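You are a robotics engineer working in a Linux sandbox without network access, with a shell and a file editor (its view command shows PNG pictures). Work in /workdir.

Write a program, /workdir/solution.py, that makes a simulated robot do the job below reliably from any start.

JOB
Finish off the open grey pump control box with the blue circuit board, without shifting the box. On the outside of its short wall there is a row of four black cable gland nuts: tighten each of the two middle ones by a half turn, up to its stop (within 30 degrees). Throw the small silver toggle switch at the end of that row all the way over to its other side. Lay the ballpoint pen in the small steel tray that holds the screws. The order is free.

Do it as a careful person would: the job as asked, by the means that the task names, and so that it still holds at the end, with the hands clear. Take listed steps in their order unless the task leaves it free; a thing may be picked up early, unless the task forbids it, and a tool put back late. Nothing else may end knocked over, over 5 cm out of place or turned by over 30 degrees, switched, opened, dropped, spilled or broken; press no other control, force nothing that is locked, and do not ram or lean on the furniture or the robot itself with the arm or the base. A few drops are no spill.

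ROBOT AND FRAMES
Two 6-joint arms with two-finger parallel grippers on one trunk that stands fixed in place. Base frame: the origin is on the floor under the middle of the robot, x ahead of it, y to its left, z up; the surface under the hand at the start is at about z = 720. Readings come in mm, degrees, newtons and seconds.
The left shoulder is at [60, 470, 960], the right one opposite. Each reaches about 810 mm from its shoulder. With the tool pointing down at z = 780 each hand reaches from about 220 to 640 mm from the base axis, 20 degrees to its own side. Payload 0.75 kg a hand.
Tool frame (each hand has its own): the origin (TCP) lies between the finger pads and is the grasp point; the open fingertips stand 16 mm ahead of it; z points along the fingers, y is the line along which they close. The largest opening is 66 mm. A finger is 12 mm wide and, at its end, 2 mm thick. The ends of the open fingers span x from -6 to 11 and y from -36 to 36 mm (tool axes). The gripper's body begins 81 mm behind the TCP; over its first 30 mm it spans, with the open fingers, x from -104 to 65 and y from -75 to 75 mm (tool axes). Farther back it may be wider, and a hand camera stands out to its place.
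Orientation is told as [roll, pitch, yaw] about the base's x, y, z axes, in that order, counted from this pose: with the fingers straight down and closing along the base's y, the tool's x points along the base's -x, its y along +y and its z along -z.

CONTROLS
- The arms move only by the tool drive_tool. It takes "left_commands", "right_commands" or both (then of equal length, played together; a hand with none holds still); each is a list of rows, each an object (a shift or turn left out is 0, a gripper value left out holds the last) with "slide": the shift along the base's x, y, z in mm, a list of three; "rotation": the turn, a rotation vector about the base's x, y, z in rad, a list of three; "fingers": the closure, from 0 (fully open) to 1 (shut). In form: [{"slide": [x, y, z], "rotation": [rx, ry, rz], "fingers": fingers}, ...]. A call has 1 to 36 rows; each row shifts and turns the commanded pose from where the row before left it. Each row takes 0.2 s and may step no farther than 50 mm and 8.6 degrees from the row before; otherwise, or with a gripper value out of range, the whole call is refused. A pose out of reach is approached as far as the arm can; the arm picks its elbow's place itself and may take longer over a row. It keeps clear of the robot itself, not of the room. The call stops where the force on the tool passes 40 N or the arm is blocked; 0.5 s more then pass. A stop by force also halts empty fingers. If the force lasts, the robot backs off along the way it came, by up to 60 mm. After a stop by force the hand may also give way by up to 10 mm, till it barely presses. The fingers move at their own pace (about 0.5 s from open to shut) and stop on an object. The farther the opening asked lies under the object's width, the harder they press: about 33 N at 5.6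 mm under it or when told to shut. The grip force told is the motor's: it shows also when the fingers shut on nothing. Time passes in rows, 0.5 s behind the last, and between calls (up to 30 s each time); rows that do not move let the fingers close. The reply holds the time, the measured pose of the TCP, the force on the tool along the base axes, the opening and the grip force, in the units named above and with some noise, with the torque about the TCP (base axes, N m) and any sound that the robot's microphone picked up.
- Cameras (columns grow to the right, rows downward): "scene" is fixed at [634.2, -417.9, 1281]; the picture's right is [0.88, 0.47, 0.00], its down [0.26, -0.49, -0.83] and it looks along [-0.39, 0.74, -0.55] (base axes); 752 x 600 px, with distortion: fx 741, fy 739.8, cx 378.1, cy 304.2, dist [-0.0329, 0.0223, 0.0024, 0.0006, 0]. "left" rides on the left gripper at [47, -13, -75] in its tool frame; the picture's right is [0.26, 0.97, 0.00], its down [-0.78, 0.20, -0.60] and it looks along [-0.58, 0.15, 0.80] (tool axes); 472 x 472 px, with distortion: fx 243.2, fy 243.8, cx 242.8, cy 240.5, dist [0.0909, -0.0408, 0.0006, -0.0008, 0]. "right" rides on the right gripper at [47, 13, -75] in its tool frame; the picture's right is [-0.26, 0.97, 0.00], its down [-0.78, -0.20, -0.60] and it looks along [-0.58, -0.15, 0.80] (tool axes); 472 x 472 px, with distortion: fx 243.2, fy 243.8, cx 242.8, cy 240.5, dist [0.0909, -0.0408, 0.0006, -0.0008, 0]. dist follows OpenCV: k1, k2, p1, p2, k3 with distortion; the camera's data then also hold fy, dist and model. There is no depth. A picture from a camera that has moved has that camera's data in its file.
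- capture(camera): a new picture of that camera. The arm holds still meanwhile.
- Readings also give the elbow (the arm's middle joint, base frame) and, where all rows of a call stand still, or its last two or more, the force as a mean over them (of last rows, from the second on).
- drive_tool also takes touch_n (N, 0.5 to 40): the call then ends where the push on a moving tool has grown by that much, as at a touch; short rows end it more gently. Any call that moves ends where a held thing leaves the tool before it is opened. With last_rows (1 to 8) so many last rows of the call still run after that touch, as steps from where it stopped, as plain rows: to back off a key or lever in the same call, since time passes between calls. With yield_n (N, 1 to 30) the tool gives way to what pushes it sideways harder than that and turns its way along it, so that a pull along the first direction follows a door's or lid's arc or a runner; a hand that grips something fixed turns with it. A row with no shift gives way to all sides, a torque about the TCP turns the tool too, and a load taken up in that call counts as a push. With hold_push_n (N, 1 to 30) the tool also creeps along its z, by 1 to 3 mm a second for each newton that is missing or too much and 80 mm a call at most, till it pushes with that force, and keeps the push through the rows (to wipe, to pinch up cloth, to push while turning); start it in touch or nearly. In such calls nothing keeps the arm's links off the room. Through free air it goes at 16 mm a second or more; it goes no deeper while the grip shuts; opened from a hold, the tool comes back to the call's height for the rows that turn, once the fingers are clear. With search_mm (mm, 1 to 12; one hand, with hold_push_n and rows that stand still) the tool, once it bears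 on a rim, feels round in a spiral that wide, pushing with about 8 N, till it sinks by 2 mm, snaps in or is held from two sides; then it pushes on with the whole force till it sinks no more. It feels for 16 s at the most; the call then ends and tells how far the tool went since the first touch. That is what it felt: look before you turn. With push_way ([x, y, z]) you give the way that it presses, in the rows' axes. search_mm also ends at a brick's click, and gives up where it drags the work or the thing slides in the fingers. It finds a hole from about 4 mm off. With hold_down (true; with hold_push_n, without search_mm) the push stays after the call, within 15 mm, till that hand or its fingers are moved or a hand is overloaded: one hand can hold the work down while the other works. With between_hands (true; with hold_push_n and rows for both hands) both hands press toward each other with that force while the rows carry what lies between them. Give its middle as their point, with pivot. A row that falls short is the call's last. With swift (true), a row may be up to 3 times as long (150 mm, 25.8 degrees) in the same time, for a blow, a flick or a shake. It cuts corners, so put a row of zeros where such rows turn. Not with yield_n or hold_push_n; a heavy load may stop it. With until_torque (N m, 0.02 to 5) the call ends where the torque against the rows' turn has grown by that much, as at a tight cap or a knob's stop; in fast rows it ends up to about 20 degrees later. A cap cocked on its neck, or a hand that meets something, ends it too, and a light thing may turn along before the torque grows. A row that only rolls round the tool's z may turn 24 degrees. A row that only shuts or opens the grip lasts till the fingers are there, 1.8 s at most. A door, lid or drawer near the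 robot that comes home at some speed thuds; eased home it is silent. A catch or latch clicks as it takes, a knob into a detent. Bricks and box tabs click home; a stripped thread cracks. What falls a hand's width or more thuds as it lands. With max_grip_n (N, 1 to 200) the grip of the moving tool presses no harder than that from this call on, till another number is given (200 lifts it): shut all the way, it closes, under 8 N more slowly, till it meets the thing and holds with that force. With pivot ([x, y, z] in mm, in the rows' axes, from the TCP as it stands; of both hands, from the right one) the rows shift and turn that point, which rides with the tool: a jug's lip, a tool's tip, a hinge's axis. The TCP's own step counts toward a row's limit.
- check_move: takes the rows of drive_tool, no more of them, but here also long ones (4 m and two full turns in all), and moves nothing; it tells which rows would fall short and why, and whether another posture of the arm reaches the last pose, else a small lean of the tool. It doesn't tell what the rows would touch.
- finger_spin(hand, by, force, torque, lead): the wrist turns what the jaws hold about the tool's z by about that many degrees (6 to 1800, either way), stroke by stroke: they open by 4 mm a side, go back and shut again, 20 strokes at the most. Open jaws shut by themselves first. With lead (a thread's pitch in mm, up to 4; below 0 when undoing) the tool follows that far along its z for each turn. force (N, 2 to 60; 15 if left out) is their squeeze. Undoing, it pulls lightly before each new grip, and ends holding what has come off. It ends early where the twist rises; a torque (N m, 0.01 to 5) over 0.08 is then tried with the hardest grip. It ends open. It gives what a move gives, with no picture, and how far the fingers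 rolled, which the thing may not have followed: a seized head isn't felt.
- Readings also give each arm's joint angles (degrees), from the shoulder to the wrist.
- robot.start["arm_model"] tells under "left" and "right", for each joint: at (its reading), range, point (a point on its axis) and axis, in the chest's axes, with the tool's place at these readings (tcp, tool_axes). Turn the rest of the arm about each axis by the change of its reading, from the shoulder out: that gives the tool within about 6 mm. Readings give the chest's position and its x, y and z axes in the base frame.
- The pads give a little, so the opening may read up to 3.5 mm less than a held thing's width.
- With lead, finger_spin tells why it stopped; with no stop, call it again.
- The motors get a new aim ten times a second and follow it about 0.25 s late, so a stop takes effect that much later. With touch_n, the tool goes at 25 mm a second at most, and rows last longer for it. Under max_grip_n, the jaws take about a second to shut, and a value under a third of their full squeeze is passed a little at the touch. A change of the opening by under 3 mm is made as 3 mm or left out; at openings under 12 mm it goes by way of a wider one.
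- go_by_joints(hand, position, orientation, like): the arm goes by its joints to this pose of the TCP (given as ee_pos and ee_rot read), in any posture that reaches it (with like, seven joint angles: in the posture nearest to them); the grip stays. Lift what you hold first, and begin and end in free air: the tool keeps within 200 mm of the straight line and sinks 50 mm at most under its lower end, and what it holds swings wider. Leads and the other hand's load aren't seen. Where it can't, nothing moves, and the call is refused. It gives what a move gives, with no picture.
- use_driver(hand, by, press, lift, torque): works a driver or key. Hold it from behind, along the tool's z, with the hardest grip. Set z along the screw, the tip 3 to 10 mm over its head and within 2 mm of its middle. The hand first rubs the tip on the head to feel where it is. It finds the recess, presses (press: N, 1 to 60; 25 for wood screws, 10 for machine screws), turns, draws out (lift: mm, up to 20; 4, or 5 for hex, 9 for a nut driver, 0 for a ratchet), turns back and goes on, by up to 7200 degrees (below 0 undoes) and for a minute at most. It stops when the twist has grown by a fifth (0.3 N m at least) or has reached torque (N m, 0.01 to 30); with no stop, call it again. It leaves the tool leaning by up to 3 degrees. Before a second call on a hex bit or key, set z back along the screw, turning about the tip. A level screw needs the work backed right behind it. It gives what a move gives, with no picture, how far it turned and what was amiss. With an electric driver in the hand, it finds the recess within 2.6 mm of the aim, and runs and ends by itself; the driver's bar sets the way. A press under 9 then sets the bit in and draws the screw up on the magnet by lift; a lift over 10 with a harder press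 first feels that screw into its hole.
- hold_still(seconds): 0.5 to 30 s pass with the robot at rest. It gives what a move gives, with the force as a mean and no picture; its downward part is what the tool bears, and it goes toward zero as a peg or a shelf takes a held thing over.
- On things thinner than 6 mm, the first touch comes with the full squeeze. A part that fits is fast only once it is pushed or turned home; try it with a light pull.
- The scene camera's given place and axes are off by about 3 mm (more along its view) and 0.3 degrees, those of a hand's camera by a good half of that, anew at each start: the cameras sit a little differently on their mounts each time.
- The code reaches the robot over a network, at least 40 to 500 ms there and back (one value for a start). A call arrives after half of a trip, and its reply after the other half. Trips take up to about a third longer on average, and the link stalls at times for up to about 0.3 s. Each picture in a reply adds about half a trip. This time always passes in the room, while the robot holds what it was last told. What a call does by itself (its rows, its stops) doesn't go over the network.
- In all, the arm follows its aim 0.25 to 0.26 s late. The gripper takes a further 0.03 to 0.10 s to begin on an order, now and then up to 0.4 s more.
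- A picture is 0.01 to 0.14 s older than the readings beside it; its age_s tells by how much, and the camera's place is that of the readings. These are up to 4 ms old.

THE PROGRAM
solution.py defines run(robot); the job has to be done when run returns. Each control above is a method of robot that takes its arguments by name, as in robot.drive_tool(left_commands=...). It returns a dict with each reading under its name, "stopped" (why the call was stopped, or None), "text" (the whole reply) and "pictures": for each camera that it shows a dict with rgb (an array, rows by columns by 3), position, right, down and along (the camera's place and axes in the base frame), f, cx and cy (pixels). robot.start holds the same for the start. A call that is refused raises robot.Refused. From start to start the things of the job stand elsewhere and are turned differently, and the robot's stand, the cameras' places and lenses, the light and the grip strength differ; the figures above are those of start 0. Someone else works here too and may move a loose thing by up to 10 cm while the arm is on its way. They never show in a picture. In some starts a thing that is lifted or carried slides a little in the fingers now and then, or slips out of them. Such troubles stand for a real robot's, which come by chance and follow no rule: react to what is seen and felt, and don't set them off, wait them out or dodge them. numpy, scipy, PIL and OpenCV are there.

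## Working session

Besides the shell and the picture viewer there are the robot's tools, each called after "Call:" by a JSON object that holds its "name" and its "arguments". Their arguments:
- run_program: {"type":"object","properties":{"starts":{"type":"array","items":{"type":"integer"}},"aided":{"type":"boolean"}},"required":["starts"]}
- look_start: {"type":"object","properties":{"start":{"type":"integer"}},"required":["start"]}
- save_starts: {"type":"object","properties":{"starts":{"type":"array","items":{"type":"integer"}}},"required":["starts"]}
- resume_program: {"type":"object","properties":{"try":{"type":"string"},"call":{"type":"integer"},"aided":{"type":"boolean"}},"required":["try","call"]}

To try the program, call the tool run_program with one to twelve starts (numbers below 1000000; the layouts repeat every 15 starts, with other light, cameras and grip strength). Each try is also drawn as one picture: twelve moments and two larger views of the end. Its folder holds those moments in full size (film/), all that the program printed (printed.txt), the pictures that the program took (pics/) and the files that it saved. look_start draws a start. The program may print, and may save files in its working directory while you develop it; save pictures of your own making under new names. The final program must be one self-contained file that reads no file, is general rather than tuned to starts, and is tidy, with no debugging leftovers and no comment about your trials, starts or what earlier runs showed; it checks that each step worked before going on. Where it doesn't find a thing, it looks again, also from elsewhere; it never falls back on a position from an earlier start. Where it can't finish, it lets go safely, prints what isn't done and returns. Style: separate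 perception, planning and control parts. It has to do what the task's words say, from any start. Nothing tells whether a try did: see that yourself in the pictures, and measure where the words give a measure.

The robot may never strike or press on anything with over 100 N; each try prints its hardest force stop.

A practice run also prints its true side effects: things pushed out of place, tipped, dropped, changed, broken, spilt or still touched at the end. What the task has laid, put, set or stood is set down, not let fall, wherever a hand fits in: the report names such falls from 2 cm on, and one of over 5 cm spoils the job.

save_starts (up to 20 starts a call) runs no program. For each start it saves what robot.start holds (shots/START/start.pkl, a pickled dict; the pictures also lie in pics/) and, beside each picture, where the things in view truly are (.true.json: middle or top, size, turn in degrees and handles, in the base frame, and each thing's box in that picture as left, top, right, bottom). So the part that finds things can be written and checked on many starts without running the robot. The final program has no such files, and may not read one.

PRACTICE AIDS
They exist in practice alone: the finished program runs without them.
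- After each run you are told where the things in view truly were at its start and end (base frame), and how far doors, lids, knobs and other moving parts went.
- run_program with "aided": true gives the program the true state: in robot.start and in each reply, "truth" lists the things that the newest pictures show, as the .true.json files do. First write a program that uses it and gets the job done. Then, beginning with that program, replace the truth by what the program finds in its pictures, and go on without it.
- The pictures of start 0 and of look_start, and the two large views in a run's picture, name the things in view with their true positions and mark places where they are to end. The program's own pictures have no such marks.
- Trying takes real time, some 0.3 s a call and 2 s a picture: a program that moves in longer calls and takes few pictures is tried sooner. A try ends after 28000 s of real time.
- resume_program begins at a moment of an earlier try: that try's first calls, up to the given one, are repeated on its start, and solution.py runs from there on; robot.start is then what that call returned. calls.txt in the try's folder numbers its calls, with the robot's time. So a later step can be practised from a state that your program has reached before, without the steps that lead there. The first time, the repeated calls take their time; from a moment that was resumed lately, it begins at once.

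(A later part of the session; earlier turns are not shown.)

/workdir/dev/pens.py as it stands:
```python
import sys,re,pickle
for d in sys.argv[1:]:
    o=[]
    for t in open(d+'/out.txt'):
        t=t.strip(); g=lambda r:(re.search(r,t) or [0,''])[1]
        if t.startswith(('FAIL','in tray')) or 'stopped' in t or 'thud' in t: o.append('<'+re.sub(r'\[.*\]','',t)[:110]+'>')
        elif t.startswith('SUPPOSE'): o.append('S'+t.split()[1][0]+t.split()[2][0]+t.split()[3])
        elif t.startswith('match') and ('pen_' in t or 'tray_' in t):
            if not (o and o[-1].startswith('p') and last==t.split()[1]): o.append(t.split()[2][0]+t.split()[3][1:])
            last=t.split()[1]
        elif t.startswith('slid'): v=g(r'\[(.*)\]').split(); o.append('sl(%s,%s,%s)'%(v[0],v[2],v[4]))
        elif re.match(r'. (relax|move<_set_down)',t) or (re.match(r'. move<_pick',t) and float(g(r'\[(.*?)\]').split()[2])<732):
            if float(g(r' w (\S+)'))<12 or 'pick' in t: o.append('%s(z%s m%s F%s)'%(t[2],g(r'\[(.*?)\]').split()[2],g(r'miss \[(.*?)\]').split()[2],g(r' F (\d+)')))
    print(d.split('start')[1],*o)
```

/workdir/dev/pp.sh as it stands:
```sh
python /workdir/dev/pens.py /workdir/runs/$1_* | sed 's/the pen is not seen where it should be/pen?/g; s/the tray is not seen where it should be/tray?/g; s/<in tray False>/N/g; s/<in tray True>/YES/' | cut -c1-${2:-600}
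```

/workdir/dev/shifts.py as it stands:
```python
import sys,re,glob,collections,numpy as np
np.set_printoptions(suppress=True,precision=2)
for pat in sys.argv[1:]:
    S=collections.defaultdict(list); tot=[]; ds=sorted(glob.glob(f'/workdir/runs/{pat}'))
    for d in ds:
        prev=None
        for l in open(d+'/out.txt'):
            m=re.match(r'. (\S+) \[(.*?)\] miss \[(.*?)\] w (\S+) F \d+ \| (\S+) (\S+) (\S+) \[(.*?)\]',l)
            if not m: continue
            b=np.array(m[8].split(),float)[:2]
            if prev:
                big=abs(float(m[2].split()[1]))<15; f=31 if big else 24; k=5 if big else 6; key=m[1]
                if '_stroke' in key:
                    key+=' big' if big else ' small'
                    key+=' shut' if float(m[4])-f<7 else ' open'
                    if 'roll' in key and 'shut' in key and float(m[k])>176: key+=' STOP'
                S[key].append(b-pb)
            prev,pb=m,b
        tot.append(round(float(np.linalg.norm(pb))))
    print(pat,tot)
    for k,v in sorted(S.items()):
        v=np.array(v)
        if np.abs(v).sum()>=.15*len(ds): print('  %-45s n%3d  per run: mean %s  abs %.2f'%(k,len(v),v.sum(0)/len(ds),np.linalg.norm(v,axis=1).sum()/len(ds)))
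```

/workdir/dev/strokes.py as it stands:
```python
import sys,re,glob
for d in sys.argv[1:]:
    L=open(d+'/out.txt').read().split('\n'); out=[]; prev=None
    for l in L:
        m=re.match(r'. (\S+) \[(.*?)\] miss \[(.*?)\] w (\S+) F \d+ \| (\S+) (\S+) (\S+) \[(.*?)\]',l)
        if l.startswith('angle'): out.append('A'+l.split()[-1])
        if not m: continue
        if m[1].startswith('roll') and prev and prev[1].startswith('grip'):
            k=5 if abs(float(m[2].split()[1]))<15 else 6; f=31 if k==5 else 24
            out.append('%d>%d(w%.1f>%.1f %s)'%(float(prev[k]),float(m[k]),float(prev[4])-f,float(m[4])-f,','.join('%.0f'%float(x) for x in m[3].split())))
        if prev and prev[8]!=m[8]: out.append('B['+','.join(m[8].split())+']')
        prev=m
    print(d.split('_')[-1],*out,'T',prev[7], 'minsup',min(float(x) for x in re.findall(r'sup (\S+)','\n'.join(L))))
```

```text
truly, at the start (base frame, mm): ballpoint pen middle [379.0, -136.0, 724.0], turned 147.0 degrees; screw tray middle [338.0, 103.0, 728.0], turned 121.0 degrees; pump gland nut middle [542.0, 7.0, 767.0], turned to 0.0 degrees (shut 0.0, open 180.0); solar gland nut middle [552.0, 42.0, 767.0], turned to 0.0 degrees (shut 0.0, open 180.0); mode switch middle [556.0, 85.0, 784.0], turned to -25.0 degrees (shut -25.0, open 25.0); knurled cover screw middle [367.0, 124.0, 728.0], turned 169.0 degrees; knurled cover screw middle [347.0, 112.0, 728.0], turned 169.0 degrees; knurled cover screw middle [327.0, 101.0, 728.0], turned 169.0 degrees; knurled cover screw middle [308.0, 89.0, 728.0], turned 169.0 degrees; black array lead middle [467.0, 282.0, 723.0]; battery gland nut middle [559.0, 66.0, 767.0], turned to 0.0 degrees (shut 0.0, open 180.0); W fork lug middle [498.0, 355.0, 724.0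], turned -33.0 degrees; V fork lug middle [530.0, 355.0, 724.0], turned -27.0 degrees; U fork lug middle [562.0, 355.0, 724.0], turned -22.0 degrees; sensor gland nut middle [539.0, -24.0, 767.0], turned to 0.0 degrees (shut 0.0, open 180.0); P+ terminal screw middle [627.0, 45.0, 766.0], turned to 0.0 degrees (shut 0.0, open 360.0)
truly, at the end (base frame, mm): ballpoint pen middle [360.0, 106.0, 736.0], turned 46.0 degrees; screw tray middle [338.0, 103.0, 728.0], turned 121.0 degrees; pump gland nut middle [542.0, 7.0, 767.0], turned to 180.0 degrees (shut 0.0, open 180.0); solar gland nut middle [552.0, 42.0, 767.0], turned to 180.0 degrees (shut 0.0, open 180.0); mode switch middle [556.0, 85.0, 772.0], turned to 25.0 degrees (shut -25.0, open 25.0); plus array plug middle [468.0, -321.0, 729.0], turned 0.0 degrees; W fork lug middle [498.0, 355.0, 724.0], turned -33.0 degrees; black array lead middle [467.0, 282.0, 723.0]; V fork lug middle [530.0, 355.0, 724.0], turned -27.0 degrees; P+ fork lug middle [525.0, -455.0, 724.0], turned 114.0 degrees; red array lead middle [490.0, -593.0, 723.0]; U fork lug middle [562.0, 355.0, 724.0], turned -22.0 degrees; knurled cover screw middle [367.0, 124.0, 728.0], turned 169.0 degrees; knurled cover screw middle [347.0, 112.0, 728.0], turned 169.0 degrees
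truly, parts that move: pump gland nut turns from 0 (shut) to 180 (open) degrees: 0 at the start, 0 to 180 on the way, 180 at the end; solar gland nut turns from 0 (shut) to 180 (open) degrees: 0 at the start, 0 to 180 on the way, 180 at the end; mode switch turns from -25 (shut) to 25 (open) degrees: -25 at the start, -25 to 25 on the way, 25 at the end; battery gland nut turns from 0 (shut) to 180 (open) degrees: 0 at the start, 0 to 0 on the way, 0 at the end; sensor gland nut turns from 0 (shut) to 180 (open) degrees: 0 at the start, 0 to 0 on the way, 0 at the end; P+ terminal screw turns from 0 (shut) to 360 (open) degrees: 0 at the start, 0 to 0 on the way, 0 at the end; W terminal screw turns from 0 (shut) to 360 (open) degrees: 0 at the start, 0 to 0 on the way, 0 at the end; WELL terminal screw turns from 0 (shut) to 360 (open) degrees: 0 at the start, 0 to 0 on the way, 0 at the end

start 257: the program ran to its end; ended at 387 s after 163 calls; force stops 0; side effects: none; picture: runs/031_start257/film.png
truly, at the start (base frame, mm): ballpoint pen middle [327.0, 12.0, 724.0], turned -173.0 degrees; screw tray middle [354.0, 229.0, 728.0], turned -28.0 degrees; pump gland nut middle [542.0, 58.0, 767.0], turned to 0.0 degrees (shut 0.0, open 180.0); solar gland nut middle [552.0, 92.0, 767.0], turned to 0.0 degrees (shut 0.0, open 180.0); mode switch middle [556.0, 135.0, 784.0], turned to -25.0 degrees (shut -25.0, open 25.0); knurled cover screw middle [373.0, 257.0, 728.0], turned 21.0 degrees; knurled cover screw middle [362.0, 237.0, 728.0], turned 21.0 degrees; knurled cover screw middle [351.0, 216.0, 728.0], turned 21.0 degrees; knurled cover screw middle [341.0, 196.0, 728.0], turned 21.0 degrees; black array lead middle [467.0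, 332.0, 723.0]; W fork lug middle [498.0, 405.0, 724.0], turned -33.0 degrees; V fork lug middle [530.0, 405.0, 724.0], turned -27.0 degrees; U fork lug middle [562.0, 405.0, 724.0], turned -22.0 degrees; battery gland nut middle [559.0, 116.0, 767.0], turned to 0.0 degrees (shut 0.0, open 180.0); sensor gland nut middle [539.0, 26.0, 767.0], turned to 0.0 degrees (shut 0.0, open 180.0); B+ terminal screw middle [631.0, 114.0, 766.0], turned to 0.0 degrees (shut 0.0, open 360.0)
truly, at the end (base frame, mm): ballpoint pen middle [336.0, 214.0, 736.0], turned -103.0 degrees; screw tray middle [356.0, 227.0, 728.0], turned -28.0 degrees; pump gland nut middle [543.0, 58.0, 767.0], turned to 180.0 degrees (shut 0.0, open 180.0); solar gland nut middle [553.0, 93.0, 767.0], turned to 180.0 degrees (shut 0.0, open 180.0); mode switch middle [557.0, 135.0, 772.0], turned to 25.0 degrees (shut -25.0, open 25.0); knurled cover screw middle [374.0, 255.0, 728.0], turned 21.0 degrees; black array lead middle [467.0, 332.0, 723.0]; W fork lug middle [498.0, 405.0, 724.0], turned -33.0 degrees; knurled cover screw middle [364.0, 235.0, 728.0], turned 21.0 degrees; knurled cover screw middle [353.0, 215.0, 728.0], turned 21.0 degrees; plus array plug middle [469.0, -271.0, 729.0], turned 0.0 degrees; V fork lug middle [530.0, 405.0, 724.0], turned -27.0 degrees; red array lead middle [490.0, -543.0, 723.0]; knurled cover screw middle [342.0, 194.0, 728.0], turned 21.0 degrees; P+ fork lug middle [525.0, -405.0, 724.0], turned 114.0 degrees; U fork lug middle [562.0, 405.0, 724.0], turned -22.0 degrees
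truly, parts that move: pump gland nut turns from 0 (shut) to 180 (open) degrees: 0 at the start, 0 to 180 on the way, 180 at the end; solar gland nut turns from 0 (shut) to 180 (open) degrees: 0 at the start, 0 to 180 on the way, 180 at the end; mode switch turns from -25 (shut) to 25 (open) degrees: -25 at the start, -25 to 25 on the way, 25 at the end; battery gland nut turns from 0 (shut) to 180 (open) degrees: 0 at the start, 0 to 0 on the way, 0 at the end; sensor gland nut turns from 0 (shut) to 180 (open) degrees: 0 at the start, 0 to 0 on the way, 0 at the end; B+ terminal screw turns from 0 (shut) to 360 (open) degrees: 0 at the start, 0 to 0 on the way, 0 at the end; W terminal screw turns from 0 (shut) to 360 (open) degrees: 0 at the start, 0 to 0 on the way, 0 at the end; WELL terminal screw turns from 0 (shut) to 360 (open) degrees: 0 at the start, 0 to 0 on the way, 0 at the end
```

```bash
cd /workdir; python3 dev/shifts.py '031_*'; grep -c FAIL runs/031_*/out.txt; cat runs/031_*/printed.txt; grep -h FAIL runs/031_*/out.txt | sort | uniq -c; sh dev/pp.sh 031 330; python3 dev/strokes.py runs/031_start216 runs/031_start248 runs/031_start250 runs/031_start252| cut -c1-600
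```

```text
031_* [1, 1, 2, 2, 3, 1, 4, 0, 1, 1, 1, 1]
  grip<_stroke small open                       n 48  per run: mean [ 0.   -0.17]  abs 0.33
  grip<_stroke small shut                       n 48  per run: mean [0.08 0.  ]  abs 0.25
  move<_push                                    n168  per run: mean [-0.08 -0.08]  abs 0.17
  move<_work                                    n 48  per run: mean [ 0.08 -0.08]  abs 0.12
  roll_towards<_stroke big open                 n 38  per run: mean [0.08 0.25]  abs 0.28
  roll_towards<_stroke big shut                 n 26  per run: mean [0.08 0.08]  abs 0.17
  roll_towards<_stroke big shut STOP            n 12  per run: mean [0.17 0.  ]  abs 0.17
  roll_towards<_stroke small shut               n 36  per run: mean [0.33 0.  ]  abs 0.50
  roll_towards<_stroke small shut STOP          n 12  per run: mean [0.08 0.58]  abs 0.72
runs/031_start216/out.txt:0
runs/031_start247/out.txt:0
runs/031_start248/out.txt:0
runs/031_start249/out.txt:0
runs/031_start250/out.txt:0
runs/031_start251/out.txt:0
runs/031_start252/out.txt:0
runs/031_start253/out.txt:0
runs/031_start254/out.txt:0
runs/031_start255/out.txt:0
runs/031_start256/out.txt:0
runs/031_start257/out.txt:0
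216 Sbs0.58 Sts0.64 t.91 Spl1.23 p.42 p.43 p.62 p.62 t.91 p.65 p.65 p.6 p.59 m(z727.6 m4.8 F11) r(z727.9 m0.4 F5) m(z726.8 m4.1 F13) r(z726.9 m0.1 F7) t.82 p.59 sl(-0.,-0.,0.) t.87 p.71 sl(-0.9,-0.9,3.6) t.84 m(z740. m0.8 F4) r(z740.1 m0. F2) t.87 t.87 p.69 YES
247 Sbs0.5 Sts0.67 Sps1.4 <l roll_towards<_stroke  stopped stopped in row 17 (left hand): the held thing left the tool; the commanded pos> <l roll_towards<_stroke  stopped stopped in row 8 (left hand): the held thing left the tool; the commanded pose> t.92 t.82 p.75 p.75 t.89 p.64 p.63 p.64 p.67 m(z724.6 m2.7 F6) r(z724.6 m0. F5
248 Sbs0.57 Sts0.62 Sps1.28 t.69 p.71 p.71 t.76 p.76 p.75 p.78 p.78 m(z724.8 m4.8 F7) r(z724.9 m0.1 F7) m(z725.1 m5. F4) r(z725.2 m0.2 F8) t.54 p.8 sl(-2.,0.4,-4.2) t.44 p.79 sl(-0.,0.4,-0.5) t.45 m(z737. m2.8 F2) r(z737.3 m0.3 F3) t.65 t.66 p.48 YES
249 Sbs0.48 Sts0.63 Sps1.33 <l roll_towards<_stroke  stopped stopped in row 15 (left hand): the held thing left the tool; the commanded pos> t.92 t.75 p.75 p.73 t.71 p.7 p.69 p.55 p.58 m(z723.6 m4.4 F10) r(z723.7 m0.1 F8) m(z723.3 m4.1 F9) r(z723.6 m0.2 F5) t.59 p.84 sl(-2.8,1.3,2.7) t.45 p.85 sl(0.1,1.4,-2.5) t.42 m(z736.7 m3.2
250 Sbs0.53 Sts0.68 Sps1.27 <l roll_towards<_stroke  stopped stopped in row 17 (left hand): the held thing left the tool; the commanded pos> t.91 t.88 p.73 p.74 t.89 p.74 p.74 p.67 p.7 m(z726.5 m4.8 F10) r(z726.7 m0.2 F11) m(z726.4 m4.7 F10) r(z726.9 m0.5 F1) t.72 p.82 sl(3.1,0.1,-3.2) t.83 p.83 sl(0.,0.1,-0.1) t.79 m(z737. m3.5
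251 Sbs0.6 Sts0.58 Sps1.41 <l roll_towards<_stroke  stopped stopped in row 18 (left hand): the held thing left the tool; the commanded pos> t.72 t.64 p.73 p.73 t.66 p.72 p.73 p.72 p.6 m(z722.8 m3.5 F9) r(z722.8 m-0. F7) m(z722.6 m3.3 F7) r(z722.8 m0.2 F1) t.76 p.82 sl(0.,-3.2,-0.5) t.51 p.8 sl(0.,-0.1,0.2) t.6 m(z735. m-0.2 F11)
252 Sbs0.53 Sts0.66 Sps1.35 <l roll_towards<_stroke  stopped stopped in row 19 (left hand): the held thing left the tool; the commanded pos> <l roll_towards<_stroke  stopped stopped in row 16 (left hand): the held thing left the tool; the commanded pos> t.95 t.74 p.66 p.67 t.67 p.65 p.63 p.59 p.66 m(z725.5 m5.3 F10) r(z725.5 m0.
253 Sbs0.53 Sts0.6 Sps1.18 <r roll_towards<_stroke  stopped stopped in row 17 (right hand): the held thing left the tool; the commanded po> t.89 t.72 p.6 p.58 t.81 p.55 p.58 p.58 p.6 m(z727. m4.4 F21) r(z727. m0.1 F3) m(z725.8 m3.2 F17) r(z725.9 m0.1 F3) t.57 p.78 sl(-2.1,0.4,-2.5) t.66 p.81 sl(0.3,1.,-1.6) t.68 m(z738.1 m4.2 F4
254 Sbs0.59 Sts0.63 Sps1.37 t.96 t.94 p.75 p.73 t.86 p.81 p.81 p.75 p.58 m(z725.2 m4.3 F15) r(z725.3 m0. F3) m(z724.9 m4. F10) r(z725.1 m0.2 F2) t.49 p.66 sl(-2.4,-3.2,-0.5) t.55 p.66 sl(-0.,-0.2,0.) t.52 m(z739.8 m0.7 F17) r(z739.7 m-0.1 F10) t.93 t.92 p.87 YES
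255 Sbs0.49 Sts0.54 Sps1.33 <l roll_towards<_stroke  stopped stopped in row 18 (left hand): the held thing left the tool; the commanded pos> <l roll_towards<_stroke  stopped stopped in row 18 (left hand): the held thing left the tool; the commanded pos> t.87 p.83 p.83 t.88 p.85 p.82 p.74 p.78 m(z725.1 m4.8 F7) r(z725.2 m0.2 F1) 
256 Sbs0.53 Sts0.65 Sps1.41 <l roll_towards<_stroke  stopped stopped in row 18 (left hand): the held thing left the tool; the commanded pos> t.92 t.83 p.81 p.81 t.71 p.77 p.78 p.68 p.61 m(z725.8 m4.8 F19) r(z726. m0.2 F3) m(z725.8 m4.8 F9) r(z726. m0.2 F2) t.69 p.81 sl(-1.3,-3.2,3.5) t.52 p.8 sl(-0.3,0.1,0.7) t.49 m(z740.5 m3.2 
257 Sbs0.55 Sts0.7 Sps1.42 t.93 p.77 p.76 t.93 p.79 p.78 p.57 p.56 m(z724.5 m5.2 F18) r(z724.6 m0.1 F11) m(z724.3 m5.1 F8) r(z724.6 m0.2 F8) t.68 p.69 sl(-1.4,0.6,0.) t.77 p.67 sl(-0.,-0.,0.) t.71 m(z735.7 m4.2 F8) r(z735.8 m0.1 F7) t.88 t.89 p.83 YES
start216 0>25(w3.6>3.6 -0,-1,-1) 25>25(w18.3>18.3 -0,-0,-1) B[1,0,0] 20>80(w2.3>2.0 -2,0,1) 79>141(w2.0>2.0 -1,1,2) 141>180(w2.3>4.5 -0,1,4) A20 A21 0>27(w2.6>2.9 -0,0,1) 27>87(w1.9>2.9 -0,0,1) 87>87(w16.0>16.0 -0,-1,-2) B[2,0,0] 87>145(w1.3>2.2 -0,0,2) 145>180(w1.6>4.5 1,1,1) B[1,0,0] A6 A8 T 25.0 minsup 0.32
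start248 0>21(w3.7>3.7 0,-0,0) 21>21(w18.9>18.9 -1,1,-0) 20>81(w2.1>2.5 -1,-0,0) 81>81(w18.5>18.5 0,0,-2) 81>141(w1.8>2.1 -1,-0,0) 141>180(w2.1>5.3 0,-0,2) A21 A20 0>28(w2.1>2.9 -0,-1,-1) B[0,-1,0] 28>87(w1.7>2.1 -2,-0,1) 87>147(w1.7>2.9 -0,-1,0) 147>180(w1.7>4.5 2,-1,-1) B[0,-2,0] A5 A7 B[-1,-2,0] T 25.0 minsup 0.36
start250 0>76(w2.7>2.5 -1,-1,-0) 75>134(w3.6>1.9 -1,-2,1) 133>180(w3.1>3.4 -1,-2,-0) B[1,0,0] A25 A27 B[2,-1,0] B[2,-2,0] 0>24(w2.7>2.2 -1,-1,-1) 24>76(w2.4>2.2 -2,-3,-1) B[3,-2,0] 76>129(w2.6>2.9 -1,-2,-2) B[3,-1,0] 128>180(w3.1>3.6 -1,-2,-0) B[3,0,0] A13 A12 B[3,-1,0] T 25.0 minsup 0.43
start252 0>67(w2.0>1.8 -2,-2,-1) 68>125(w2.1>1.8 -1,-2,-0) 125>125(w18.7>18.7 0,1,1) 126>180(w2.5>2.8 1,0,3) A25 A24 0>23(w2.1>1.0 -1,-0,-0) 23>23(w16.0>16.0 -0,1,1) 23>84(w1.6>1.0 -1,-1,-0) 83>83(w16.0>16.0 1,0,2) 84>138(w1.7>1.7 -2,-3,-1) B[1,0,0] 139>180(w1.9>2.5 -2,-2,-2) B[2,2,0] B[2,3,0] A13 A10 T 25.0 minsup 0.47
```

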